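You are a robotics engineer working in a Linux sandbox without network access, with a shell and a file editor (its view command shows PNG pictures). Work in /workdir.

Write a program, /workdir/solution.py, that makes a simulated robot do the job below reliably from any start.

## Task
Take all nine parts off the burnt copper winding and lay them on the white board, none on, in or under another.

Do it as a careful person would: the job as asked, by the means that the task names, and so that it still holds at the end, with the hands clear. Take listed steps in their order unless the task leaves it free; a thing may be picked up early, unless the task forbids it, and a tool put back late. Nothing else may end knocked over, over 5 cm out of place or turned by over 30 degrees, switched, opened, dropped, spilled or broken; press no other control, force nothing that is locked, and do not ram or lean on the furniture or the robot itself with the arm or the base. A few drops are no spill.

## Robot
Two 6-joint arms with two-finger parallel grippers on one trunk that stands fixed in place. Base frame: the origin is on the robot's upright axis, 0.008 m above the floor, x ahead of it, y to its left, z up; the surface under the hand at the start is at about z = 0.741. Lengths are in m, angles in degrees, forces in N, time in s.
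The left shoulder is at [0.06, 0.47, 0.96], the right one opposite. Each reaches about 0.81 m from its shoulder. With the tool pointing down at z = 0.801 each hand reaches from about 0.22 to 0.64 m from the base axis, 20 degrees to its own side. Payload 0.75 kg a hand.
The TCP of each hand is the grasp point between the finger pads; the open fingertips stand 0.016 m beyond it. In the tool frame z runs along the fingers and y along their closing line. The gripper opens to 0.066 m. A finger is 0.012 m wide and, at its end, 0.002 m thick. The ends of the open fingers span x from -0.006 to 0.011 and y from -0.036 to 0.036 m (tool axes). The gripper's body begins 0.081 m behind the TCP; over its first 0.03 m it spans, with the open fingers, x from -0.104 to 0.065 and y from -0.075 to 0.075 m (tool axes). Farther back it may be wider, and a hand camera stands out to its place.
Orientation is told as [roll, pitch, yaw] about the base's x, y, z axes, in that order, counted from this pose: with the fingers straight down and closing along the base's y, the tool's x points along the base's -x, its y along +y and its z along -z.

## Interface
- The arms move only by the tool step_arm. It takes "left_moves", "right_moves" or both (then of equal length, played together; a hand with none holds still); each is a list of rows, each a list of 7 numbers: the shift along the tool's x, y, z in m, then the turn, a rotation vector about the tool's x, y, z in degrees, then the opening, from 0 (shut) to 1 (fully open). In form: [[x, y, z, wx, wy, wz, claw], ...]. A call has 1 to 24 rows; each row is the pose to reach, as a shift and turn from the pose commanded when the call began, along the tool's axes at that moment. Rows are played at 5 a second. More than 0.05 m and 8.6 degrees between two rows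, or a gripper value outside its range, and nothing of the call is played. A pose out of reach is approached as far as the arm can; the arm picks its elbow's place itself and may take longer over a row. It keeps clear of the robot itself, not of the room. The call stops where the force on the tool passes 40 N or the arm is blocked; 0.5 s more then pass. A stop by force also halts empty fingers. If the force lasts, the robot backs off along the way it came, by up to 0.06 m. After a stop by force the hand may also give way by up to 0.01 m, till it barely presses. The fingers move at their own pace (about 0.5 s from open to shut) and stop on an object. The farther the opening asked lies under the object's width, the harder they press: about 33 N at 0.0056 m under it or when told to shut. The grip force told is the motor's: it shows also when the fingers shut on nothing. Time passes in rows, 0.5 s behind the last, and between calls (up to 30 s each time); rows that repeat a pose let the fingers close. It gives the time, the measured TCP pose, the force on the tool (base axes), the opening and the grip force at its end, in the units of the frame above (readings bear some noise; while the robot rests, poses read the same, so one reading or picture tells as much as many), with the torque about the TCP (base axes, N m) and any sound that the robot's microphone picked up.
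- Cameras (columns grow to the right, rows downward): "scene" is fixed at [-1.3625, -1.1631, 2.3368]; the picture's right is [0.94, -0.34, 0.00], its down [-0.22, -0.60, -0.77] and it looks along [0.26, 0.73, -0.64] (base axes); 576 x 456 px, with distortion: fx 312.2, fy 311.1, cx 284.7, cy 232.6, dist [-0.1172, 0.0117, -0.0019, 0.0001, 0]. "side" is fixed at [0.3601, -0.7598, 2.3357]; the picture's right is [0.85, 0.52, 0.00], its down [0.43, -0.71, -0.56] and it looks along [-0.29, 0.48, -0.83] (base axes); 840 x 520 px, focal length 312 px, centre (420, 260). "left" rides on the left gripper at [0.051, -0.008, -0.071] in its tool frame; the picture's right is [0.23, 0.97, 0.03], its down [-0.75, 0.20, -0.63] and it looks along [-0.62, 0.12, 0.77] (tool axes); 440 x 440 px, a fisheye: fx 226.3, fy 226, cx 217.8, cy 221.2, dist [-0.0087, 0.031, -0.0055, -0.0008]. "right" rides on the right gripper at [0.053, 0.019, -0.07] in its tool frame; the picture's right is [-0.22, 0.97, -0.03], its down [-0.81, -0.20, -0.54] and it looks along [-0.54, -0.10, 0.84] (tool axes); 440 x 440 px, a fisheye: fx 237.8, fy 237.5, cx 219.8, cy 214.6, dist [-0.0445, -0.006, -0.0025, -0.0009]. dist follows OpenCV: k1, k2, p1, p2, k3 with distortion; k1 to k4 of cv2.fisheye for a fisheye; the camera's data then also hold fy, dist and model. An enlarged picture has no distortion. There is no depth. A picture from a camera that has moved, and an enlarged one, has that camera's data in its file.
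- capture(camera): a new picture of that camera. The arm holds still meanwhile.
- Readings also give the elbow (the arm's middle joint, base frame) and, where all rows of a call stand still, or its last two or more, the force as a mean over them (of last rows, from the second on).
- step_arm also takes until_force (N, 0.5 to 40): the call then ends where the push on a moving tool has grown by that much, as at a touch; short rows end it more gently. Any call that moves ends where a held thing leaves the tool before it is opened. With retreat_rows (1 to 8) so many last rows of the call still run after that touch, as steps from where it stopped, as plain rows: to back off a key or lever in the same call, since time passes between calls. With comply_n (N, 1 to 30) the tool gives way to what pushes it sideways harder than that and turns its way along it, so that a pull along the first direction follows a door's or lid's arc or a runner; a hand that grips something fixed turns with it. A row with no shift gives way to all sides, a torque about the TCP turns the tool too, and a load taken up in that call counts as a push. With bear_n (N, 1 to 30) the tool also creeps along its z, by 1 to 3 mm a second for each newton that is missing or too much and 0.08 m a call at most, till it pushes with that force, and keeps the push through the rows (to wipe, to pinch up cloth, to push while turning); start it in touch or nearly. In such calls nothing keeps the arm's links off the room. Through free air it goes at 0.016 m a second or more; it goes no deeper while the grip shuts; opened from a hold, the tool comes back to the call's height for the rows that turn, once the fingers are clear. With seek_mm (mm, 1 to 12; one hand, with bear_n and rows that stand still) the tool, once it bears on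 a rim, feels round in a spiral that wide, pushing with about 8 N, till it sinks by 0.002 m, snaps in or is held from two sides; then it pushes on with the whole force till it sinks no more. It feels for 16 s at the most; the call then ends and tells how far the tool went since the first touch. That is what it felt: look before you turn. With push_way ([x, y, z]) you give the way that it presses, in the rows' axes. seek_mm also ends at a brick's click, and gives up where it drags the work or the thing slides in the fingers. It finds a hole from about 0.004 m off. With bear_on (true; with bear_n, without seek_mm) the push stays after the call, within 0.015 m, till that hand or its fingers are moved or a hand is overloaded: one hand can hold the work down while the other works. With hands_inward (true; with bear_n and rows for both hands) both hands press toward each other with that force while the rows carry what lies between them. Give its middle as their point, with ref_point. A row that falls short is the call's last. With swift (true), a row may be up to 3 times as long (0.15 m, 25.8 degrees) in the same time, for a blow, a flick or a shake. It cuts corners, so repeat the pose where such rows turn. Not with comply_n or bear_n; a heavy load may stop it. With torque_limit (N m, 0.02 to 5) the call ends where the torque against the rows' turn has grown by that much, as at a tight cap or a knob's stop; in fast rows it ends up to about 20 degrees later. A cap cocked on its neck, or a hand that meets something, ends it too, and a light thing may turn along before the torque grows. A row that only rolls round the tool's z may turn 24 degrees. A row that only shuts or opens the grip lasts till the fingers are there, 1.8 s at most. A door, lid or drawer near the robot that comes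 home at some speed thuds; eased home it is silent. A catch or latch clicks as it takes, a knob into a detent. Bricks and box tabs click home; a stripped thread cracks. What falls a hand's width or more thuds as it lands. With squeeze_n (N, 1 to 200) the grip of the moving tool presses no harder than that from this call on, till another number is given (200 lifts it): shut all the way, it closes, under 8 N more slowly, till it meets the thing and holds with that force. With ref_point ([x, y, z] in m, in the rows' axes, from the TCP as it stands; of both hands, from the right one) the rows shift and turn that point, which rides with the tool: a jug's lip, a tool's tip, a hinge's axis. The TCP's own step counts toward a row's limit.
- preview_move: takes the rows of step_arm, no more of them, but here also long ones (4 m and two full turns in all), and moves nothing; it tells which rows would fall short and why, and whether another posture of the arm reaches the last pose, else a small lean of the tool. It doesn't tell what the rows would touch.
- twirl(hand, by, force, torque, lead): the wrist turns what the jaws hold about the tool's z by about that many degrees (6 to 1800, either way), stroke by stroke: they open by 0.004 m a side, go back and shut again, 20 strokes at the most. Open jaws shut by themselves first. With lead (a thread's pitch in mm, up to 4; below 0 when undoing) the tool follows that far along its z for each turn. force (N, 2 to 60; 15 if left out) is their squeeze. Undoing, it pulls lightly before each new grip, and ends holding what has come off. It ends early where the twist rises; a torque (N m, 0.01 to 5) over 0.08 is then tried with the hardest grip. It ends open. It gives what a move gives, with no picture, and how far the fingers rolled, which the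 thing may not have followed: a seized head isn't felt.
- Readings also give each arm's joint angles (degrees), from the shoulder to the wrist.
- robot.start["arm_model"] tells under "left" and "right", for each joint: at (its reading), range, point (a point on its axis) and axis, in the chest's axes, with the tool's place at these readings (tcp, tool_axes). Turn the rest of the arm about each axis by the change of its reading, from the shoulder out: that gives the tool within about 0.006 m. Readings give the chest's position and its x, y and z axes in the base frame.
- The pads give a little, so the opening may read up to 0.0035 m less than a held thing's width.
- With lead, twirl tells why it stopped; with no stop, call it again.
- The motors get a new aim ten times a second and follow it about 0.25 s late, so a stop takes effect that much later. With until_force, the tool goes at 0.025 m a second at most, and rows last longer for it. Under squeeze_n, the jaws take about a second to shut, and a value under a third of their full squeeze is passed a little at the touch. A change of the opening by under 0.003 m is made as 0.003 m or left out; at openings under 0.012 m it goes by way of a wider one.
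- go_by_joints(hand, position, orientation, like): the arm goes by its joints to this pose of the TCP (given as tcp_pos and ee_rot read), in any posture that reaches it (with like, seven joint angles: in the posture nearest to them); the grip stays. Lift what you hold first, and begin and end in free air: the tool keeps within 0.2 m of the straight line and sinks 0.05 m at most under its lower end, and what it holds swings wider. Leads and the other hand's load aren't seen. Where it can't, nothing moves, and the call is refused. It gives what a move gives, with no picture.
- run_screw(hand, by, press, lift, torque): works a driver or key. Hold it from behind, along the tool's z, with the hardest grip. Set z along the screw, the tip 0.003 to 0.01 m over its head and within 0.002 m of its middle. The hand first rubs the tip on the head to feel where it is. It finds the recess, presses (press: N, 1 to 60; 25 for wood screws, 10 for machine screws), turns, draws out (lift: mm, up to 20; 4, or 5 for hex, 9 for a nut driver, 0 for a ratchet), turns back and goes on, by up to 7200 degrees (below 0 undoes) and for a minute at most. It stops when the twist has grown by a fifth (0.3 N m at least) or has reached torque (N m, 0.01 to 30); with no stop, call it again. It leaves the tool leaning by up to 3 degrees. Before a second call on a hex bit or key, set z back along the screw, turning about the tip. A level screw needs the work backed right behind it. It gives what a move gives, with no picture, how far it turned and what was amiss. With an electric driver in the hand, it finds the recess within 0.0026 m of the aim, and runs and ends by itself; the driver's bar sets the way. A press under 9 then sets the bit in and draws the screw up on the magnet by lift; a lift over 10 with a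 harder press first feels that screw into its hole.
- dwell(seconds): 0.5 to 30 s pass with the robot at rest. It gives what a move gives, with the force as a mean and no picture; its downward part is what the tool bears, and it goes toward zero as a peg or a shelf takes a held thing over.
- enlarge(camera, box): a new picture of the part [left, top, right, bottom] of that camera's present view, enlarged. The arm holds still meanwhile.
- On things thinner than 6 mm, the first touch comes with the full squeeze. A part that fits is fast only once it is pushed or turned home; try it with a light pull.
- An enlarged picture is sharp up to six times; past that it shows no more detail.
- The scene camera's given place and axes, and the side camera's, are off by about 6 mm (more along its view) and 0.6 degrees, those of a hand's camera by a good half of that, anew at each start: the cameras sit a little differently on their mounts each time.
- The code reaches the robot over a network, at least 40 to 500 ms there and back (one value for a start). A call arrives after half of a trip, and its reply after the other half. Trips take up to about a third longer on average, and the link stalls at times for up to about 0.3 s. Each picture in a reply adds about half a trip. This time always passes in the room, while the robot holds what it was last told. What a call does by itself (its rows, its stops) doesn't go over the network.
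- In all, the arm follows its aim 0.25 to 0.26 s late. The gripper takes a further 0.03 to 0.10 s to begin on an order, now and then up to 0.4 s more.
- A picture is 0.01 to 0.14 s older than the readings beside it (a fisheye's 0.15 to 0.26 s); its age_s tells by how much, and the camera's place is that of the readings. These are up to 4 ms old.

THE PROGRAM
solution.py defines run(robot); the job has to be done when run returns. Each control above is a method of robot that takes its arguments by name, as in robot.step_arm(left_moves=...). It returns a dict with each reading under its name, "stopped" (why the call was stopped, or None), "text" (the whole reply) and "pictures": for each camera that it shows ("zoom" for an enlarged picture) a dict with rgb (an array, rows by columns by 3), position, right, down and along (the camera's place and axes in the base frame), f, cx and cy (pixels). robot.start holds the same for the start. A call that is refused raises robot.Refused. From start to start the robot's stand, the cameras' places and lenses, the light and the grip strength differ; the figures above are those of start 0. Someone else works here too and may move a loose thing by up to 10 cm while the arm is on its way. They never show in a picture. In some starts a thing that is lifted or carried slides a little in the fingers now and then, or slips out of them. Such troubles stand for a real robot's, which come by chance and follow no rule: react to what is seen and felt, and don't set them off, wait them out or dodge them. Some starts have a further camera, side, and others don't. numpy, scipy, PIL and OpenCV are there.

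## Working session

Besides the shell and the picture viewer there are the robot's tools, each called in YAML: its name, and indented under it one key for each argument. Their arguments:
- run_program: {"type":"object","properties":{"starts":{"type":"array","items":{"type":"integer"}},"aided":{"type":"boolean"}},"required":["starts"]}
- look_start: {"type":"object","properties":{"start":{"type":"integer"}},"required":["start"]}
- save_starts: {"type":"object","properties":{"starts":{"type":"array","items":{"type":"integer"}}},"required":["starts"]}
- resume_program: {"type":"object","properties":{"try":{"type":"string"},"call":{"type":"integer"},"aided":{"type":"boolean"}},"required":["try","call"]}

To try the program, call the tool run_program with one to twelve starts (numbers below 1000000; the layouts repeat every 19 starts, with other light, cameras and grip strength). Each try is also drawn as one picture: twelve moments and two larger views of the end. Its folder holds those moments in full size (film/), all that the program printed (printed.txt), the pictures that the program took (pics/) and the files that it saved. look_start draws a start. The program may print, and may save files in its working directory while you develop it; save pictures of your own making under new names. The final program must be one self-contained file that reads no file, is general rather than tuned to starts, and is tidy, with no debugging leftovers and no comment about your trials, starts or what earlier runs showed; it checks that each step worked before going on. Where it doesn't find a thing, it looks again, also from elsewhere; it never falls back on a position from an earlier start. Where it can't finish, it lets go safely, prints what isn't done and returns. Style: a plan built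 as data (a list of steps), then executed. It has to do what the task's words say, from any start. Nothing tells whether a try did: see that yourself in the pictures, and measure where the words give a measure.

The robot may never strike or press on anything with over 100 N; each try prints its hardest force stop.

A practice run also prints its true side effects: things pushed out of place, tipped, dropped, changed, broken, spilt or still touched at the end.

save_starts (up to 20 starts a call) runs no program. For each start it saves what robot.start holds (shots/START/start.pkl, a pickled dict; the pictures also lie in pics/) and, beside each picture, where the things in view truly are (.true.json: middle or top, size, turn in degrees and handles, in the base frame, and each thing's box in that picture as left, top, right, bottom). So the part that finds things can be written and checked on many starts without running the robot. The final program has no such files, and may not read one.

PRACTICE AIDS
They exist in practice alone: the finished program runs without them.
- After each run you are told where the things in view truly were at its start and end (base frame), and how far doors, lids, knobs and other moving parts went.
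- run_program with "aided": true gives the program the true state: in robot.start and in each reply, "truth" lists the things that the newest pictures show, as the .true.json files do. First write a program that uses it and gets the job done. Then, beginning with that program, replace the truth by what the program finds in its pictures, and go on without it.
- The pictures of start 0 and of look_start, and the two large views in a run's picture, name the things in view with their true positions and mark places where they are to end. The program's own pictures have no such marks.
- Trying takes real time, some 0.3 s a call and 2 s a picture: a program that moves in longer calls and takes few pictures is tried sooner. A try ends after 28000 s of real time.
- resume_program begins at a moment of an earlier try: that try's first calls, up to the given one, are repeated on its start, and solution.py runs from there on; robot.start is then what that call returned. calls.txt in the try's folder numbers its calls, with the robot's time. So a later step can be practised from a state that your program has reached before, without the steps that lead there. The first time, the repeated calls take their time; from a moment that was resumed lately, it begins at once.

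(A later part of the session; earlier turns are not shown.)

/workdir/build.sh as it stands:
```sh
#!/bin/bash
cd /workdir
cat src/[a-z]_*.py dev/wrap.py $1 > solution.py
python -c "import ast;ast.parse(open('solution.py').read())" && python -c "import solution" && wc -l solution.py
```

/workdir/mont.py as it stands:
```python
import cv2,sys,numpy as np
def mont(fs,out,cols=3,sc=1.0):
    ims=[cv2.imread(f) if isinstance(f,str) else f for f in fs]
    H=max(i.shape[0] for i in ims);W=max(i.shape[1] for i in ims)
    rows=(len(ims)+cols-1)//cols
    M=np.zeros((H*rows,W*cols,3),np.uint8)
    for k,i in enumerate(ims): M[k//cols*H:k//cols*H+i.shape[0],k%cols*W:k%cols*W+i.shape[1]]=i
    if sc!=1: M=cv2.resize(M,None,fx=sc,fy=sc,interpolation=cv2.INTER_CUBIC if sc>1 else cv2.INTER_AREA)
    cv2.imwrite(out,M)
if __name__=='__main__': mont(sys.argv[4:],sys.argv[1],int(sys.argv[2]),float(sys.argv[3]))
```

```bash
cd /workdir && cat src/f_room.py src/g_coils.py; ls runs runs/011* | head -60; cat dev/snap.py dev/wrap.py dev/t5.py dev/ends.py
```

```text
# ---------------------------------------------------------------- free room

TOUCH = 2.5 * MM  # the fingers' margin is waived for the board and the table
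DROOP = 0.025  # by so much a held coil may hang lower than it was gripped
TALL, LOW = 0.22, 0.03  # heights allowed for whatever stands at the back and lies at the front


def clearance(bench, points, without=None):
    """How far points lie from the nearest thing, leaving out the coil `without`."""
    x, y, z = np.moveaxis(points, -1, 0)
    height = z - bench.state[TABLE]
    robot = np.minimum(outside(x - DECK_FRONT, z - bench.deck_top), np.hypot(x, y) - 0.08)
    if len(bench.found) < 2:
        return np.min([robot, height - TALL, 0.58 - x], axis=0)
    u, v, w = np.moveaxis(carry(inverse(bench.board), points), -1, 0)
    beyond = np.abs(u) - bench.board_half[0], np.abs(v) - bench.board_half[1]
    ground = np.minimum(height, outside(*beyond, w)) + TOUCH
    wall = bench.board_half[0] + 0.03 - u
    a, b, c = np.moveaxis(carry(inverse(bench.stator), points) / bench.scale, -1, 0)
    a, b, radius = np.abs(a), np.abs(b), np.hypot(a, b)
    stator = bench.scale * np.min([outside(np.maximum(BORE - radius, radius - FINS), c),
                                   outside(a - PLATE_HALF, b - PLATE_HALF, c - PLATE_TOP),
                                   outside(np.hypot(a - CLAMP, b - CLAMP) - 0.025, c - CLAMP_TOP)], axis=0)
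    aside = 0.2 - radius * bench.scale, 0.15 - outside(*beyond)
    back = np.minimum(bench.state[STATOR_X] - x, outside(*(0.08 + margin for margin in aside)))
    others = np.minimum(outside(*aside, back, height - TALL), outside(*aside, height - LOW))
    copper = cKDTree(bench.copper(without)).query(points, distance_upper_bound=0.09)[0] - WIRE_RADIUS * bench.scale
    return np.min([robot, ground, wall, stator, others, copper], axis=0)


def room(bench, arm, joints, width, without=None):
    """The least clearance of the hand and forearm at these joint readings."""
    centres, radii = arm.balls(joints + bench.offsets(arm), width)
    return (clearance(bench, centres, without) - radii).min(-1)


def coil_room(bench, coil, poses):
    return clearance(bench, carry(poses, coil.wire[::3]), coil).min(-1) - coil.radius


def travel_room(bench, arm, joints):
    """The least clearance of the arm and of what it holds."""
    least = room(bench, arm, joints, max(arm.width, arm.opening))
    if arm.hold:
        poses = arm.tool(joints + bench.offsets(arm)) @ inverse(arm.hold.grip)
        least = np.minimum(least, coil_room(bench, arm.hold.coil, poses) - DROOP)
    return least


def board_margin(bench, outline):
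    """How far inside the board's edge a rectangle stays."""
    return (bench.board_half - np.abs(carry(inverse(bench.board), outline)[..., :2])).min((-1, -2))


def neighbour_gap(bench, coil, outline):
    """How far a rectangle stays from all the other loose coils."""
    gaps = [gap(outline, other.outline(other.pose)) for other in bench.coils
            if other is not coil and other.loose]
    return np.min([np.ones(outline.shape[:-2]), *gaps], axis=0)


def lies_well(bench, coil):
    """Whether a coil lies wholly on the board and apart from the others."""
    if coil.state != "lying":
        return False
    outline = coil.outline(coil.pose)
    return board_margin(bench, outline) > 4 * MM and neighbour_gap(bench, coil, outline) > 4 * MM


# ---------------------------------------------------------------- finding the coils

SLIDING = np.array([MM, MM, 0, 0, 0, 1.2])
TUMBLING = np.array([MM, MM, MM, 1.5, 1.5, 1.5])
THINNEST = 2.4  # pixels of radius under which a wire no longer shows its colour
Fit = namedtuple("Fit", "score pose")


def best_fit(fits):
    return max(fits, key=lambda fit: fit.score)


def copper_depth(bench, view):
    """How many pixels deep each pixel lies within copper, which is redder than what it lies on;
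    below zero outside it."""
    red, yellow = (cv2.GaussianBlur(hue, (0, 0), 0.7) for hue in view.hues())
    redness, square = red - 0.65 * yellow, np.ones((7, 7))

    def area(pose, outline):
        mask = np.zeros_like(view.free)
        view.fill(mask, carry(inverse(bench.camera(view)) @ pose, outline), 1, 1)
        return (mask & view.free) > 0

    ring = polar(bench.scale, np.arange(0, 360, 6))
    table, board = (area(bench.board, BOARD_EDGES.point * np.r_[2 * bench.board_half + more, 0])
                    for more in ((0.04, 0.8), 0))
    housing = area(bench.stator, np.vstack([FINS * ring, bench.scale * STATOR_EDGES.point[PLATE_EDGES]]))
    ground = np.full_like(redness, 0.1)
    for surface in (table & ~board, board, housing):
        if surface.sum() > 300:
            ground[surface] = np.percentile(redness[surface], 30 if surface is housing else 50)
            ground[surface] += 0 if surface is board else 0.05
    excess = redness - cv2.dilate(ground, square)
    mask = excess > np.maximum(0.08, 0.3 * cv2.dilate(excess, square))
    core = area(bench.stator, CORE * ring)
    if core.any():  # the iron is reddish too
        mask[core] = red[core] > np.percentile(red[core], 45) + 0.13
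    mask = cv2.morphologyEx(mask.astype(np.uint8), cv2.MORPH_CLOSE, np.ones((3, 3)))
    within, beyond = (cv2.distanceTransform(m, cv2.DIST_L2, 5) for m in (mask, 1 - mask))
    return cv2.GaussianBlur(within - beyond + 0.5 - mask, (0, 0), 0.8)


class Evidence:
    """What some pictures say about where one coil is. Copper that other coils explain does not count."""

    def __init__(self, bench, coil, views):
        self.bench, self.coil, self.views = bench, coil, views
        self.wire = coil.wire[::3]
        self.past_ends = coil.wire[[0, -1]] - 2.5 * coil.radius * Z
        held = [other.points for other in bench.coils if other is not coil and other.state == "held"]
        self.unexplained = [self.mask_without(view, np.vstack([bench.copper(coil), *held])) for view in views]

    def mask_without(self, view, copper):
        mask = np.ones_like(view.free)
        for pixel, radius in zip(*self.discs(view, copper)):
            cv2.circle(mask, np.rint(pixel).astype(int).tolist(), int(1.3 * radius + 1.5), 0, -1)
        return mask

    def discs(self, view, points):
        """Where the wire would show at these points, and its radius there in pixels."""
        local = carry(inverse(self.bench.camera(view)), points)
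        return view.pixels(local), view.focal[0] * self.coil.radius / np.linalg.norm(local, axis=-1)

    def depths(self, points):
        """For each picture, how deep the points lie in copper (in wire radii), and which of them it shows."""
        depths, seen = [], []
        for view, unexplained in zip(self.views, self.unexplained):
            pixels, radii = self.discs(view, points)
            depths.append(sample(view.copper, pixels) / radii)
            seen.append(self.bench.in_sight(view, points) & (radii > THINNEST)
                        & (sample(unexplained, pixels, cv2.INTER_NEAREST) > 0))
        return np.array(depths), np.array(seen)

    def likeness(self, points, freedom=SLIDING):
        """How much each point looks like the middle of a wire. A wide red area says nothing, and in
        free space it takes two pictures to speak for a point."""
        depths, seen = self.depths(points)
        votes = np.interp(depths, (-6, -1, 0.4, 0.9, 1.6, 2.5), (-2, -1, 0.7, 1, 1, 0)) * seen
        doubted = 0.8 * np.maximum(votes.max(0), 0) if freedom is TUMBLING else 0
        return (votes.sum(0) - doubted) / (seen.sum(0) + 1)

    def score(self, poses, freedom):
        score = self.likeness(carry(poses, self.wire), freedom).mean(-1)
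        score -= 0.15 * np.maximum(self.likeness(carry(poses, self.past_ends), freedom), 0).mean(-1)
        if freedom is TUMBLING:  # it has to rest on something, and not within it
            score -= 30 * np.maximum(np.abs(coil_room(self.bench, self.coil, poses)) - 4 * MM, 0)
        return score

    def refine(self, poses, freedom, steps=(6, 4, 3, 2, 1, 0.5)):
        """The best fit near these seeds."""
        size = np.count_nonzero(freedom)
        for step in steps:
            best = poses[np.argsort(-self.score(poses, freedom))[:int(10 + 2 * step * size)]]
            parents = np.resize(best, (150 * size, 4, 4))
            motions = nudge(RANDOM.normal(size=(len(parents), 6)) * freedom * step)
            poses = np.vstack([best, about(carry(parents, self.wire).mean(1), motions) @ parents])
        return best_fit(map(Fit, self.score(poses, freedom), poses))

    def verdict(self, pose, pictures=1):
        """The share of the coil that so many pictures would show at this pose, and how much of what
        they show there is copper."""
        depths, seen = self.depths(carry(pose, self.coil.wire))
        return (seen.sum(0) >= pictures).mean(), ((depths > -0.2) & seen).sum() / max(seen.sum(), 1)

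    def confirms(self, pose, share, pictures=1):
        shown, agreeing = self.verdict(pose, pictures)
        return shown >= share and agreeing > 0.9 and self.likeness(carry(pose, self.past_ends)).min() < 0.2

    def refutes(self, pose):
        shown, agreeing = self.verdict(pose)
        return shown >= 0.3 and agreeing < 0.6

    def seeds(self, points, turns, freedom):
        """Poses with these orientations that put the wire through those points that look most like it."""
        likeness = self.likeness(points, freedom)
        anchors = points[likeness >= min(max(0.45 * likeness.max(), np.sort(likeness)[-1500]), likeness.max())]
        poses = turns @ frame(origin=-RANDOM.choice(self.coil.wire, len(turns)))
        return frame(origin=RANDOM.choice(anchors, len(turns))) @ poses

    def fit_nearby(self):
        return self.refine(self.coil.pose[None], SLIDING, (1.5, 1.2, 0.8, 0.4))

    def fit_seated(self):
        """The best fit with the legs in their slots."""
        rises = np.arange(0, LEG_DEPTH, 2 * MM) * self.bench.scale
        poses = shift(z=rises) @ self.coil.seat
        return best_fit(map(Fit, self.score(poses, SLIDING) + 0.08 * (rises == 0), poses))

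    def fit_lying(self, everywhere):
        """The best fit at rest on the board, either near the coil's last pose or all over the board."""
        bench, coil, fits = self.bench, self.coil, []
        points = np.stack(grid(*(np.arange(-half, half, 4 * MM) for half in bench.board_half), coil.radius), 1)
        for rest in bench.board @ coil.rests:
            if everywhere:
                turns = turn(Z, RANDOM.uniform(0, 360, 6000)) @ frame(rest[:3, :3])
                seeds = self.seeds(carry(bench.board, points), turns, SLIDING)
            else:
                seeds = turn(Z, [heading(*coil.pose[1::-1, 2]) - heading(*rest[1::-1, 2])]) @ rest
                seeds[:, :3, 3] = place(coil.pose)
            seeds[:, 2, 3] = rest[2, 3]
            score, pose = self.refine(seeds, SLIDING)
            fits.append(Fit(score + 0.02 * np.sign(pose[2, 0] * coil.pose[2, 0]), pose))
        return best_fit(fits)

    def fit_anywhere(self, hints):
        """The best fit in any pose on or near the stator and the board."""
        bench, table = self.bench, self.bench.state[TABLE]
        spans = np.arange(-0.3, 0.3, 0.006), np.arange(-0.5, 0.5, 0.006), np.arange(0.006, 0.22, 0.008)
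        points = np.stack(grid(*spans), 1) + np.r_[(place(bench.stator) + place(bench.board))[:2] / 2, table]
        points = points[(np.linalg.norm((points - place(bench.stator))[:, :2], axis=1) < 0.26)
                        | (board_margin(bench, points[:, None]) > -0.1) & (points[:, 2] < table + 0.08)]
        turns = frame(Rotation.from_quat(RANDOM.normal(size=(30000, 4))).as_matrix())
        seeds = self.seeds(points[clearance(bench, points, self.coil) > 0], turns, TUMBLING)
        return best_fit(self.refine(part, TUMBLING, (8, 6, 4, 3, 2, 1.5, 1, 0.5))
                        for part in (*np.array(hints)[:, None], *np.split(seeds, 3)))


def locate(bench, coil):
    """Seeks a lost coil in the pictures taken since: in its slots, lying on the board, or in any pose.
    Such a pose counts only once a further picture has led to it again."""
    evidence = Evidence(bench, coil, coil.views)
    if not coil.drawn:
        trace("seat", coil, *evidence.fit_seated(), evidence)
        coil.state, coil.last_pose = "seated", evidence.fit_seated().pose
        return
    for everywhere in (False, True):
        score, pose = evidence.fit_lying(everywhere)
        trace("wide" if everywhere else "flat", coil, score, pose, evidence)
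        free = board_margin(bench, coil.outline(pose)) > -0.02 and coil_room(bench, coil, pose) > -3 * MM
        if free and score > 0.25 and evidence.confirms(pose, 0.6):
            coil.state, coil.last_pose = "lying", pose
            return
    if len(coil.views) > 2:
        score, pose = evidence.fit_anywhere([pose, coil.pose, coil.seat])
        trace("free", coil, score, pose, evidence)
        if score > 0.1 and evidence.confirms(pose, 0.3, pictures=2):
            again = np.linalg.norm(carry(pose, coil.wire)[coil.crown] - coil.points[coil.crown]) < 6 * MM
            if again and Evidence(bench, coil, coil.views[-1:]).verdict(pose)[0] > 0.2:
                coil.state = "astray"
            coil.last_pose = pose


def track(bench, view):
    """Checks the loose coils against a new picture; one that is no longer in its place counts as lost."""
    for coil in bench.coils:
        if coil.loose and unit(place(bench.camera(view)) - coil.points.mean(0))[2] > 0.55:
            evidence = Evidence(bench, coil, [view])
            if evidence.refutes(coil.pose) and evidence.refutes(evidence.fit_nearby().pose):
                trace("gone", coil, 0, coil.pose, evidence)
                coil.lose(view)


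def hangs(bench, hold, view):
    """Whether the picture shows a held coil rolled downward about the gripped wire."""
    coil, rolls = hold.coil, np.arange(-120, 121, 4)
    poses = coil.pose @ about(coil.wire[hold.index], turn(coil.tangents[hold.index], rolls))
    scores = Evidence(bench, coil, [view]).score(poses, SLIDING)
    low = carry(poses, coil.wire)[..., 2].min(1) < coil.points[:, 2].min() - DROOP
    return scores[low].max(initial=-np.inf) > scores[np.abs(rolls) <= 16].max() + 0.07


def confirm(bench, coil, views, share):
    """Refines a lying coil's pose if the pictures show at least this share of it about where it was;
    otherwise it counts as lost."""
    evidence = Evidence(bench, coil, views)
    pose = evidence.fit_nearby().pose
    trace("near", coil, 0, pose, evidence)
    if evidence.confirms(pose, share):
        coil.last_pose = pose
    else:
        coil.lose(*views)
runs:
002_start0
003_start0
004_start0
004_start12
004_start3
004_start5
004_start6
004_start8
005_start0
005_start12
006_start1
006_start10
006_start11
006_start13
006_start14
006_start17
006_start2
006_start3
006_start4
006_start5
006_start7
006_start9
007_start0
007_start1
007_start12
007_start2
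007_start3
007_start4
007_start5
007_start6
008_start10
008_start11
008_start13
008_start14
008_start15
008_start2
008_start6
008_start7
008_start8
008_start9
009_start0
009_start1
009_start12
009_start3
009_start4
009_start5
009_start6
009_start9
010_start20
010_start21
010_start22
010_start23
010_start24
010_start25
010_start26
010_start27
010_start28
010_start29
010_start30
"""rebuild a bench from a snapshot with the present src"""
from rp import *
load_src(globals())
np.set_printoptions(precision=1,suppress=True,linewidth=200)
_R={}
def snaps(d): return pickle.load(open(d+'/snap.pkl','rb'))
def build(d,sn):
    if d not in _R: _R.clear();_R[d]=Replay(d)
    r=_R[d];b=Bench(r);b.state=sn['state'].copy();b.found=['stator','board']
    for c,(st,p,dr) in zip(b.coils,sn['coils']): c.state,c.last_pose,c.drawn=st.replace('flat','lying'),p,dr
    V=[]
    for call,play,w in sn['views']:
        rep=r.reply(call-1);side=r.log[call-1][1]['camera'];a=[a for a in b.arms if a.side==side][0]
        a.reading=dict(a.reading,**{side+'_gripper_width':w})
        v=View(a,rep['pictures'][side]);v.play=play;v.call=call;v.truth=rep.get('truth');v.raw=rep['pictures'][side]['rgb']
        v.mask_hand(b.mount(a,b.state),4);v.copper=copper_depth(b,v);V.append(v)
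    c=b.coils[sn['coil']];c.views=V
    return b,c,V
def find(d,call,coil=None):
    return [s for s in snaps(d) if s['call']==call and coil in (None,s['coil'])][-1]
def crop(b,c,v,pose,size=260,half=.1,mask=False):
    P=carry(pose,c.wire);m=P.mean(0);px=b.project(v,m[None])[0];h=min(half*v.focal[0]/np.linalg.norm(place(b.camera(v))-m),200)
    sc=size/2/h;M=np.array([[sc,0,size/2-sc*px[0]],[0,sc,size/2-sc*px[1]]])
    src=np.clip(v.raw[...,::-1]*1.15,0,255).astype(np.uint8)
    if mask: src=cv2.cvtColor(((v.copper>0)*v.free*200+70*(1-v.free)).astype(np.uint8),cv2.COLOR_GRAY2BGR)
    im=cv2.warpAffine(src,M,(size,size),flags=cv2.INTER_CUBIC)
    for o in b.coils:
        if o is c or o.state!='lost':
            for p in b.project(v,P if o is c else o.points[(o.line[:,2]>0)|(o.state!='seated')][::2]): cv2.circle(im,np.rint(M@np.r_[p,1]).astype(int).tolist(),0,(0,255,0) if o is c else (255,255,0),-1)
    cv2.putText(im,str(v.call),(2,14),0,.5,(255,0,0));return im
if __name__=='__main__':
    ims=[];run=sys.argv[1]
    for a in sys.argv[2:]:
        s,call,*k=map(int,a.split(':'));d=f'runs/{run}_start{s}';sn=find(d,call,*k);b,c,V=build(d,sn)
        for v in V[-int(os.environ.get('N',3)):]:
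            ims.append(crop(b,c,v,sn['pose']))
            if os.environ.get('M'): ims.append(crop(b,c,v,sn['pose'],mask=True))
    mont(ims,'tmp/m.png',min(len(ims),6))


# ================= development wrapper
import pickle, time, traceback
np.set_printoptions(precision=1, suppress=True, linewidth=220)
_OUT = []
_G = {}
def note(*a):
    _OUT.append(f"[{_G['r'].t:6.1f} #{len(_G['r'].log)}] " + " ".join(str(x) for x in a))
    if _G.get('echo'): _print(_OUT[-1])
_print = print
def print(*a):
    note("PRINT", *a)
    if not a[0].startswith(('While', 'Drawing', 'Not done')): _print(f"[{_G['r'].t:.0f} #{len(_G['r'].log)}]", *a)
class _Spy:
    def __init__(s, r):
        s.r, s.start, s.Refused, s.log, s.t, s.truth = r, r.start, r.Refused, [], 0, r.start.get('truth')
    def _call(s, name, k):
        if len(s.log) > 900: raise RuntimeError('too long')
        rep = getattr(s.r, name)(**k)
        s.log.append((name, k, {a: ({c: {x: y for x, y in p.items() if x != 'rgb'} for c, p in b.items()} if a == 'pictures' else b) for a, b in rep.items()}))
        s.t = rep.get('t', s.t)
        if name == 'capture': s.truth = rep.get('truth')
        if name == 'step_arm':
            h = 'left' if 'left_moves' in k else 'right'
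            fn = [f.name for f in traceback.extract_stack() if f.name in ('go', 'slide', 'settle', 'set_opening', 'pick', 'lay', 'recover')]
            arm = [a for a in _G['b'].arms if a.side == h][0]
            e = (np.array(rep[h + '_tcp_pos']) - place(arm.tool(arm.aim))) * 1000
            note('   ', '.'.join(fn), h[0], len(k[h + '_moves']), 'p', np.rint(np.array(rep[h + '_tcp_pos']) * 1000).astype(int), 'e', e, 'F', rep[h + '_ft_force'], 'w', round(rep[h + '_gripper_width'] * 1000, 1), rep.get('heard') or '', rep['stopped'] or '')
        return rep
    def step_arm(s, **k): return s._call('step_arm', k)
    def capture(s, **k): return s._call('capture', k)
    def enlarge(s, **k): return s._call('enlarge', k)
    def dwell(s, **k): return s._call('dwell', k)
def _centre(coil, pose):
    w = coil.wire
    return carry(pose, ((w.min(0) + w.max(0)) / 2)[None])[0]
def _say(coil, pose):
    c = _centre(coil, pose); s = f"c {c*1000} dir {heading(pose[1,2],pose[0,2]):.0f} tilt {180-lean(pose):.0f} face {pose[2,0]:.2f}"
    T = [t for t in (_G['r'].truth or []) if 'coil' in t['name']]
    if T:
        t = min(T, key=lambda t: np.linalg.norm(c - t['centre']))
        s += f" | true {t['name'][:5]} d {(c - t['centre'])*1000} yaw {t['yaw']} tilt {t['tilt']}"
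    return s
_SNAP = []
def trace(kind, coil, score, pose, ev):
    verdict = ev.verdict(pose); b = coil.bench
    note(' FIT', kind, coil.layer, coil.angle, len(ev.views), f"score {score:.2f} shown {verdict[0]:.2f} agree {verdict[1]:.2f}", _say(coil, pose),
         '| off plan', (_centre(coil, pose) - _centre(coil, coil.pose)) * 1000, round(float(np.linalg.norm(between(pose, coil.pose)[1]))))
    _SNAP.append(dict(call=len(_G['r'].log), kind=kind, coil=b.coils.index(coil), state=b.state.copy(), pose=pose, score=score,
                      coils=[(c.state, c.last_pose, c.drawn) for c in b.coils], views=[(v.call, v.play.copy(), v.width) for v in ev.views]))
def _hook(name, after):
    f = globals()[name]
    def g(*a, **k):
        t = time.process_time(); r = f(*a, **k); after(r, time.process_time() - t, *a); return r
    globals()[name] = g
def _pt(r, dt, b, c):
    arm, hold = r; close = hold.close; bar = carry(inverse(hold.grip), c.wire[[hold.index]])[0]; tool = c.pose @ hold.grip
    note('PLAN', c.layer, c.angle, c.state, 'close' if close else '', arm.side, 'i', hold.index, 'depth', round(16 - bar[2] * 1000, 1), 'lean', round(lean(tool)), 'beta', round(np.degrees(np.arcsin(hold.grip[:3, 2] @ c.tangents[hold.index]))), b.joints(arm, tool), f"{dt:.1f}s")
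_hook('plan_transfer', _pt)
def _pl(L, dt, b, arm, hold, fp):
    if traceback.extract_stack()[-3].name == 'lay' and L:
        c = hold.coil; bar = carry(inverse(hold.grip), c.wire[[hold.index]])
        note(' LAY cost', round(L.cost, 1), 'rows', len(L.path), 'lean', round(lean(L.path[-1])), 'drop', round((carry(L.path[-1], bar)[0, 2] - carry(L.pose, c.wire)[hold.index, 2]) * 1000), _centre(c, L.pose) * 1000, 'face', round(L.pose[2, 0], 1), b.joints(arm, L.path[-1]))
_hook('plan_laying', _pl)
_hook('look', lambda v, dt, b, arm: note('  look', arm.side, v.aligned, {k: len(m.chosen) for k, m in v.matches.items()}, 'play', v.play * (1000, 1000, 1000, 1, 1, 1), f"{dt:.1f}s"))
_hook('photograph', lambda v, dt, arm: setattr(v, 'call', len(_G['r'].log)))
def _st(r, dt, b, *a):
    note('STATE', r, place(b.stator) * 1000, b.state[STATOR_YAW].round(1), round(b.scale, 3), place(b.board) * 1000, b.state[BOARD_YAW].round(1), b.board_half * 2000, b.state[10:16], b.state[16:19] * 1000, b.state[22:28], b.state[28:31] * 1000, f"{dt:.1f}s")
_hook('recognise', _st); _hook('measure_work', _st)
_init = Bench.__init__
def _binit(s, r): _G['b'] = s; _init(s, r)
Bench.__init__ = _binit
_run = run
def run(robot):
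    _G['r'] = _Spy(robot)
    try: _run(_G['r'])
    except RuntimeError as e: _print(e)
    finally:
        if not _G.get('echo'):
            for c in _G['b'].coils: note('END', c.layer, c.angle, c.state, _say(c, c.pose))
            open('trace.txt', 'w').write("\n".join(_OUT) + "\n")
            pickle.dump(_SNAP, open('snap.pkl', 'wb'))
            pickle.dump((robot.start, _G['r'].log), open('log.pkl', 'wb'))
import sys,pickle,time;sys.path.insert(0,'/workdir/dev')
from cam import truth,mont
from layouts import things
import glob
for f in sorted(glob.glob('src/[a-i]_*.py')): exec(compile(open(f).read(),f,'exec'))
np.set_printoptions(precision=0,suppress=True,linewidth=200)
class R: pass
def fake(s):
    r=R();r.start=pickle.load(open(f'shots/{s}/start.pkl','rb'));T=truth(things(s));b=Bench(r)
    b.state[:8]=T['B'][2]-.009,*T['c'][:2],T['yaw'],T['s'],*T['B'][:2],T['byaw'];b.found=['stator','board']
    for a in b.arms:a.aim=PARKED.copy()
    return b
ims=[]
for s in map(int,sys.argv[1:]):
    b=fake(s);im=np.full((480,440,3),255,np.uint8);print('\nstart',s)
    px=lambda P:np.rint(np.array([220,240])-1000*carry(inverse(b.board),P)[:,1::-1]).astype(np.int32)
    cv2.rectangle(im,(30,30),(410,450),(0,0,0));cv2.putText(im,str(s),(5,20),0,.7,(0,0,0))
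    for c in b.coils:
        for close in (False,True):
            if close and not in_the_way(b,c): cv2.polylines(im,[px(c.points)],False,(0,150,0),10);continue
            t=time.time()
            try:
                arm,hold=plan_transfer(b,c)
                q=b.joints(arm,c.pose@hold.grip);tool=c.pose@hold.grip;lh=lift_height(b,c)
                arm.aim=PARKED.copy();arm.opening=.03;arm.reading=dict(arm.reading);arm.reading[arm.side+'_gripper_width']=.01
                r1=route(b,arm,b.joints(arm,tool@shift(z=-STAND_OFF)))
                L=plan_laying(b,arm,hold,places(b,c,close))
                arm.aim=b.joints(arm,shift(z=lh)@tool);arm.hold=hold;c.last_pose=c.pose;c.state='held';arm.opening=0
                r2=route(b,arm,b.joints(arm,L.path[0]));top=place(arm.tool(r2))[:,2].max();arm.hold=None
                c.state='lying';c.drawn=True;c.last_pose=L.pose
                bar=carry(inverse(hold.grip),c.wire[[hold.index]])[0]
                print(f"{'  pack' if close else c.layer[0]+str(c.angle)} {arm.side[0]} grip{lean(tool):.0f} cost{L.cost:.1f} roll{4*(len(L.path)-7)} lean{lean(L.path[-1]):.0f} f{L.pose[2,0]:.1f} top{top:.2f}" if not close else f"(p{arm.side[0]}{L.pose[2,0]:.1f})",end=' | ')
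                cv2.polylines(im,[px(c.points)],False,(0,0,200) if close else (200,200,200) if c is not b.coils[-1] else (0,150,0),10 if close or c is b.coils[-1] else 1)
            except Trouble as e: print(c,close,e);arm.hold=None
    ims.append(im)
mont(ims,'tmp/m.png',4,.8)
import sys,glob,os,cv2,numpy as np
sys.path.insert(0,'/workdir')
from mont import mont
ims=[]
for d in sorted(glob.glob(f'runs/{sys.argv[1]}*'),key=lambda d:int(d.split('start')[1])):
    fs=sorted(glob.glob(d+'/pics/*.png'),key=lambda f:int(os.path.basename(f).split('_')[0]))
    im=cv2.imread(fs[-int(sys.argv[2]) if len(sys.argv)>2 else -3]);cv2.putText(im,d.split('_')[1],(5,20),0,.7,(0,255,255),2);ims.append(im)
mont(ims,'tmp/m.png',4)
```

```bash
cd /workdir && ls runs/011_start33 runs/011_start33/pics | head -90; cat runs/011_start33/printed.txt | uniq -c | head -30; python dev/ends.py 011
```

```text
runs/011_start33:
calls.txt
film
film.png
pics
printed.txt
solution.py

runs/011_start33/pics:
000_left.json
000_left.png
000_right.json
000_right.png
000_scene.json
000_scene.png
004_left.json
004_left.png
006_left.json
006_left.png
009_left.json
009_left.png
013_right.json
013_right.png
015_right.json
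015_right.png
018_right.json
018_right.png
022_right.json
022_right.png
025_right.json
025_right.png
028_right.json
028_right.png
030_right.json
030_right.png
034_left.json
034_left.png
037_left.json
037_left.png
040_left.json
040_left.png
044_left.json
044_left.png
048_left.json
048_left.png
058_left.json
058_left.png
069_right.json
069_right.png
072_right.json
072_right.png
074_right.json
074_right.png
085_right.json
085_right.png
094_right.json
094_right.png
097_right.json
097_right.png
099_right.json
099_right.png
109_right.json
109_right.png
116_right.json
116_right.png
118_right.json
118_right.png
120_right.json
120_right.png
129_right.json
129_right.png
138_right.json
138_right.png
141_right.json
141_right.png
146_left.json
146_left.png
156_left.json
156_left.png
166_right.json
166_right.png
168_right.json
168_right.png
170_right.json
170_right.png
179_right.json
179_right.png
187_right.json
187_right.png
189_right.json
      5 While trying to take off the lower coil from 240 degrees: no hand can both grip the lower coil from 240 degrees and lay it down.
      1 Could not take off the lower coil from 240 degrees.
      6 While trying to check the board: no hand can both grip the lower coil from 240 degrees and lay it down.
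      1 Could not check the board.
      1 Not done: the lower coil from 240 degrees does not lie free on the board (it is seated).
```

View /workdir/tmp/m.png

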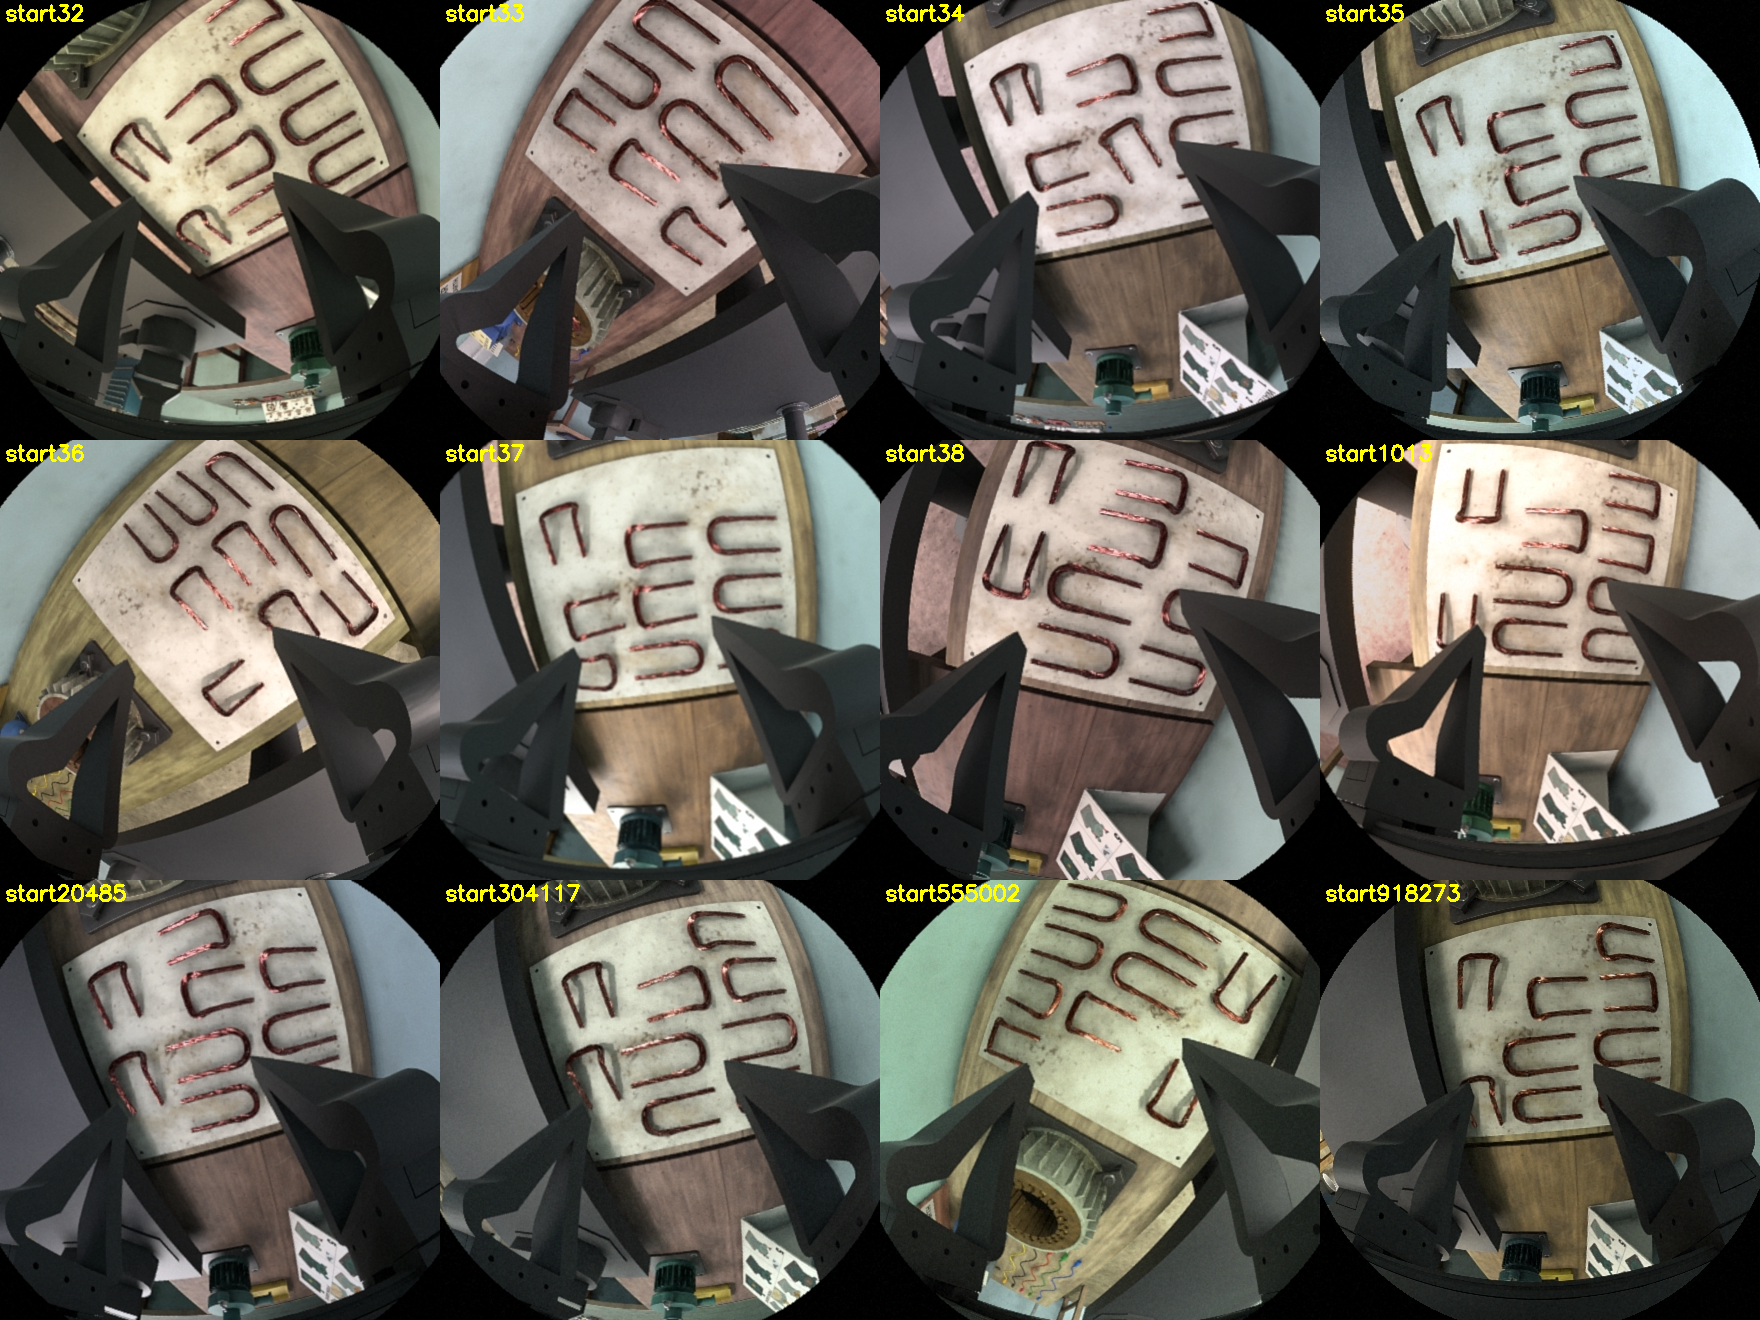

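```bash
cd /workdir && ./build.sh && cat dev/tr.sh
```

```text
1768 solution.py
#!/bin/bash
# tr.sh run start from to [pattern]
grep -h "${5:-.}" /workdir/runs/$1_start$2/trace.txt | awk -F'#' -v a=$3 -v b=$4 '{split($2,x,"]"); if(x[1]>=a && x[1]<=b) print}' | sed 's/^\[ *[0-9.]* #//; s/  */ /g; s/\[ /[/g; s/score 0.00 //; s/While trying to //' | cut -c1-${W:-200}
```

run_program:
  starts: [33]

```text
start 33: the program ran to its end; ended at 797 s after 389 calls; force stops 0; side effects: none; picture: runs/012_start33/film.png
truly, at the start (base frame, m): white board top [0.456, -0.213, 0.756], turned -89.0 degrees; lower burnt coil middle [0.469, 0.206, 0.851], turned 61.0 degrees; lower burnt coil middle [0.39, 0.205, 0.851], turned 121.0 degrees; lower burnt coil middle [0.352, 0.136, 0.851], turned -179.0 degrees; lower burnt coil middle [0.392, 0.068, 0.851], turned -119.0 degrees; lower burnt coil middle [0.471, 0.069, 0.851], turned -59.0 degrees; upper burnt coil middle [0.43, 0.206, 0.865], turned 91.0 degrees; upper burnt coil middle [0.371, 0.17, 0.865], turned 151.0 degrees; upper burnt coil middle [0.372, 0.102, 0.865], turned -149.0 degrees; upper burnt coil middle [0.432, 0.069, 0.865], turned -89.0 degrees; red plug middle [0.341, 0.383, 0.753], turned -179.0 degrees; green plug middle [0.301, 0.382, 0.753], turned -179.0 degrees; black plug middle [0.381, 0.383, 0.753], turned -179.0 degrees; blue plug middle [0.261, 0.381, 0.753], turned -179.0 degrees; yellow plug middle [0.421, 0.384, 0.753], turned -179.0 degrees
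truly, at the end (base frame, m): white board top [0.456, -0.213, 0.756], turned -89.0 degrees; lower burnt coil middle [0.433, -0.248, 0.762], turned -179.0 degrees; lower burnt coil middle [0.438, -0.152, 0.762], turned 1.0 degrees; lower burnt coil middle [0.324, -0.2, 0.762], turned 90.0 degrees; lower burnt coil middle [0.556, -0.077, 0.774], turned 0.0 degrees; lower burnt coil middle [0.301, -0.332, 0.762], turned -89.0 degrees; upper burnt coil middle [0.576, -0.156, 0.764], turned 1.0 degrees; upper burnt coil middle [0.419, -0.346, 0.764], turned -179.0 degrees; upper burnt coil middle [0.575, -0.253, 0.764], turned 4.0 degrees; upper burnt coil middle [0.567, -0.341, 0.762], turned 1.0 degrees; red plug middle [0.341, 0.383, 0.753], turned -179.0 degrees; green plug middle [0.301, 0.382, 0.753], turned -179.0 degrees; black plug middle [0.381, 0.383, 0.753], turned -179.0 degrees; blue plug middle [0.261, 0.381, 0.753], turned -179.0 degrees; yellow plug middle [0.421, 0.384, 0.753], turned -179.0 degrees; wing nut middle [0.318, -0.748, 0.902], turned -89.0 degrees
[796 #389] All nine coils lie apart on the board.
```

```bash
cd /workdir && nproc && free -g | head -2 && cat dev/lays.py && dev/tr.sh 012 33 0 400 'PLAN\|FIT flat\|FIT wide' | cut -c1-170
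```

```text
2
               total        used        free      shared  buff/cache   available
Mem:               3           0           3           0           0           3
import re,sys,glob,numpy as np,collections
R=collections.defaultdict(list)
for f in sorted(glob.glob(f'runs/{sys.argv[1]}*/trace.txt')):
    pend=None
    for l in open(f):
        m=re.search(r'PLAN (\w+) (\d+) (\w+) .* i (\d+) depth ([\d.]+)',l)
        if m: k=m
        m=re.search(r'LAY cost (\S+) rows (\d+) lean (\d+) drop (-?\d+) .*face (\S+)',l)
        if m: pend=m
        m=re.search(r'FIT flat.*yaw \S+ tilt (\d+) \| off plan \[(.*)\] (\d+)',l)
        if m and pend:
            e=np.hypot(*[float(x) for x in m[2].split()][:2])
            if k[3]=='seated': R[k[1],pend[5]].append((int(pend[3]),(int(pend[2])-7)*4,round(e),'*' if m[1]=='127' else ''))
            else: R['pack',k[1],pend[5]].append((round(e),'*' if m[1]=='127' else ''))
            pend=None
for k in sorted(R): print(k,' '.join('/'.join(map(str,x[:-1]))+x[-1] for x in sorted(R[k])))
33] PLAN upper 270 seated left i 30 depth 16.0 lean 38 beta 0 [-38.2 38.1 75.6 -37.9 46.2 -18.2] 1.1s
55] FIT flat upper 270 2 score 0.56 shown 1.00 agree 1.00 c [379.3 -142.4 764.3] dir 148 tilt 87 face -1.00 | off plan [-1.8 -3.8 0.2] 3
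55] PLAN upper 270 lying close right i 46 depth 8.5 lean 3 beta 0 [45.9 52.3 73.1 2.7 55.7 -109.8] 0.7s
75] FIT flat upper 270 2 score 0.59 shown 1.00 agree 1.00 c [563.1 -336.1 764.1] dir 1 tilt 87 face -1.00 | off plan [-2.3 2.5 -0.2] 0
75] PLAN upper 210 seated right i 30 depth 16.0 lean 45 beta 0 [69.7 53.4 52. -40.1 44.4 -36. ] 1.5s
94] FIT flat upper 210 2 score 0.57 shown 1.00 agree 1.00 c [406.2 -277. 767.2] dir -88 tilt 90 face 1.00 | off plan [2.4 1.8 0.2] 0
94] PLAN upper 210 lying close right i 30 depth 11.5 lean 0 beta 0 [20.8 37.4 102.7 -0.6 40.4 13.3] 0.4s
115] FIT flat upper 210 2 score 0.56 shown 1.00 agree 1.00 c [575.1 -249. 766.8] dir -176 tilt 90 face 1.00 | off plan [-3.5 2.5 -0.6] 3
115] PLAN upper 150 seated left i 30 depth 16.0 lean 30 beta 0 [-50.3 14.8 107.7 21.5 28.7 52.9] 1.1s
138] FIT flat upper 150 2 score 0.58 shown 1.00 agree 1.00 c [361.1 -180.6 766.5] dir 136 tilt 90 face 1.00 | off plan [-1. -0.3 -0.6] 0
138] PLAN upper 150 lying close right i 30 depth 11.5 lean 0 beta 0 [51.6 43.4 91. -0.6 46.1 -0.1] 0.8s
158] FIT flat upper 150 2 score 0.57 shown 1.00 agree 1.00 c [418.2 -343. 766.8] dir 2 tilt 90 face 1.00 | off plan [4.3 0.2 0.3] 1
158] PLAN upper 90 seated left i 30 depth 16.0 lean 30 beta 0 [-24.5 26.1 91.8 -32.3 51.8 -8.4] 1.0s
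182] FIT flat upper 90 2 score 0.57 shown 1.00 agree 1.00 c [379.7 -144.3 766.6] dir 150 tilt 90 face 1.00 | off plan [-1.9 -4.2 -0.1] 1
182] PLAN upper 90 lying close right i 30 depth 11.5 lean 0 beta 0 [52.7 47. 83.9 -0.6 49.6 -13.2] 0.9s
204] FIT flat upper 90 2 score 0.56 shown 1.00 agree 1.00 c [576.6 -152.8 767.1] dir -178 tilt 90 face 1.00 | off plan [-0.9 2.7 0.2] 1
204] PLAN lower 60 seated left i 30 depth 16.0 lean 30 beta 0 [-43.9 45.6 65.2 31.3 76.9 -24.1] 0.8s
225] FIT flat lower 60 2 score 0.55 shown 1.00 agree 1.00 c [366. -166. 764.] dir 137 tilt 74 face -0.96 | off plan [4.4 -6.3 -0.3] 0
225] PLAN lower 60 lying close right i 14 depth 16.0 lean 15 beta 0 [38.1 41.8 94.8 19.6 48. 61. ] 1.0s
242] FIT flat lower 60 2 score 0.56 shown 1.00 agree 1.00 c [435.1 -244.8 763.6] dir -179 tilt 74 face -0.96 | off plan [-0.5 1.2 -0.4] 0
242] PLAN lower 300 seated left i 30 depth 16.0 lean 23 beta 0 [-43.1 46.8 60.8 -6.4 49. -71.4] 0.6s
264] FIT flat lower 300 2 score 0.55 shown 1.00 agree 1.00 c [390.5 -125.1 763.7] dir 167 tilt 74 face -0.96 | off plan [9.3 -5.8 -0.1] 1
264] PLAN lower 300 lying close right i 14 depth 16.0 lean 15 beta 0 [39.7 52.1 74.3 12.6 63.9 39.5] 1.0s
280] FIT flat lower 300 2 score 0.55 shown 1.00 agree 1.00 c [301.6 -327.7 763.6] dir -89 tilt 74 face -0.96 | off plan [0.1 1.6 -0.2] 0
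280] PLAN lower 120 seated left i 30 depth 16.0 lean 30 beta 0 [-42.9 46.6 63.5 10. 96.9 -76. ] 0.8s
303] FIT flat lower 120 2 score 0.56 shown 1.00 agree 1.00 c [321.7 -121.8 762.7] dir 92 tilt 74 face -0.96 | off plan [0.2 -0.4 -0.8] 1
303] PLAN lower 120 lying close right i 14 depth 16.0 lean 5 beta -10 [55.5 41.6 93.5 3.7 41.5 -45.9] 1.2s
321] FIT flat lower 120 2 score 0.56 shown 1.00 agree 1.00 c [435. -147.7 763. ] dir 2 tilt 74 face -0.96 | off plan [-0.4 2.2 0. ] 0
321] PLAN lower 180 seated left i 30 depth 16.0 lean 30 beta 0 [-42.5 46.3 64.2 -18.3 90.3 48.5] 0.5s
344] FIT flat lower 180 2 score 0.54 shown 1.00 agree 1.00 c [302.2 -187.2 763.4] dir 91 tilt 74 face -0.96 | off plan [-2.4 -6.3 0.3] 0
344] PLAN lower 180 lying close right i 14 depth 16.0 lean 5 beta -10 [52.1 33.4 109.2 4.8 34.3 -49.5] 1.1s
363] FIT flat lower 180 2 score 0.55 shown 1.00 agree 1.00 c [324.4 -198.8 764.8] dir 90 tilt 74 face -0.96 | off plan [-0.3 0.3 1. ] 1
363] PLAN lower 240 seated right i 30 depth 16.0 lean 30 beta 0 [58.2 50.3 56.6 1.4 43.9 -99.9] 0.4s
383] FIT flat lower 240 2 score 0.55 shown 1.00 agree 1.00 c [557. -72.5 777.2] dir -179 tilt 91 face 1.00 | off plan [-4. 0.7 -0.2] 1
```

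```bash
cd /workdir && grep -n "class Bench" -A75 src/d_vision.py
```

```text
95:class Bench:
96-    """What is known of the work: one estimate of the stator, the board and both arms' errors, fitted
97-    to the edges in the pictures, and where each coil is."""
98-
99-    def __init__(self, robot):
100-        self.robot = robot
101-        self.arms = [Arm(robot, side) for side in ARM_ERRORS]
102-        self.deck_top = robot.start["chest position"][2] - DECK_BELOW_CHEST
103-        self.coils = [Coil(self, *seat) for seat in SEATS]
104-        self.forget()
105-
106-    def forget(self):
107-        self.prior = np.zeros(len(SPREAD))
108-        self.prior[[TABLE, SCALE, BOARD_LENGTH, BOARD_WIDTH]] = 0.741, 1, *BOARD_SIZE
109-        self.state, self.covariance = self.prior.copy(), np.diag(SPREAD ** 2)
110-        self.views, self.found = [], []
111-
112-    def guess(self, indices, values):
113-        self.prior[indices] = self.state[indices] = values
114-
115-    @property
116-    def scale(self):
117-        return self.state[SCALE]
118-
119-    @property
120-    def stator(self):
121-        return self.part_pose("stator", self.state)
122-
123-    @property
124-    def board(self):
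125-        return self.part_pose("board", self.state)
126-
127-    @property
128-    def board_half(self):
129-        return self.state[[BOARD_LENGTH, BOARD_WIDTH]] / 2
130-
131-    @staticmethod
132-    def part_pose(part, state):
133-        s = state.T
134-        if part == "stator":
135-            return shift(s[STATOR_X], s[STATOR_Y], s[TABLE] + HEIGHT * s[SCALE]) @ turn(Z, s[STATOR_YAW])
136-        return shift(s[BOARD_X], s[BOARD_Y], s[TABLE] + BOARD_THICKNESS) @ turn(Z, s[BOARD_YAW])
137-
138-    def offsets(self, arm):
139-        return self.state[ARM_ERRORS[arm.side]][:6]
140-
141-    def joints(self, arm, tool):
142-        """The joint readings at which the tool truly has this pose."""
143-        return arm.joints(tool) - self.offsets(arm)
144-
145-    def tool(self, arm):
146-        return arm.tool(arm.read_joints + self.offsets(arm))
147-
148-    def mount(self, arm, state):
149-        return arm.mount @ nudge(state[..., ARM_ERRORS[arm.side]][..., 6:])
150-
151-    def camera(self, view, state=None):
152-        """The camera's true pose; a state given here has the view's play appended."""
153-        state = np.r_[self.state, view.play] if state is None else state
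154-        tool = view.arm.tool(view.joints + state[..., ARM_ERRORS[view.arm.side]][..., :6])
155-        return tool @ nudge(state[..., -6:]) @ self.mount(view.arm, state)
156-
157-    def project(self, view, points):
158-        return view.pixels(carry(inverse(self.camera(view)), points))
159-
160-    def in_camera(self, view, part):
161-        """The map from a part's edge model to the camera, and its slope by state and play."""
162-        steps = 1e-3 * np.r_[SPREAD, PLAY_SPREAD]
163-        states = np.r_[self.state, view.play] + np.vstack([0 * steps, np.diag(steps)])
164-        if part == "fingers":
165-            poses = inverse(self.mount(view.arm, states))
166-        else:
167-            poses = inverse(self.camera(view, states)) @ self.part_pose(part, states)
168-            sizes = [SCALE] * 3 if part == "stator" else [BOARD_LENGTH, BOARD_WIDTH, BOARD_WIDTH]
169-            poses[:, :3, :3] *= states[:, None, sizes]
170-        return poses[0], (poses[1:] - poses[0]) / steps[:, None, None]
```

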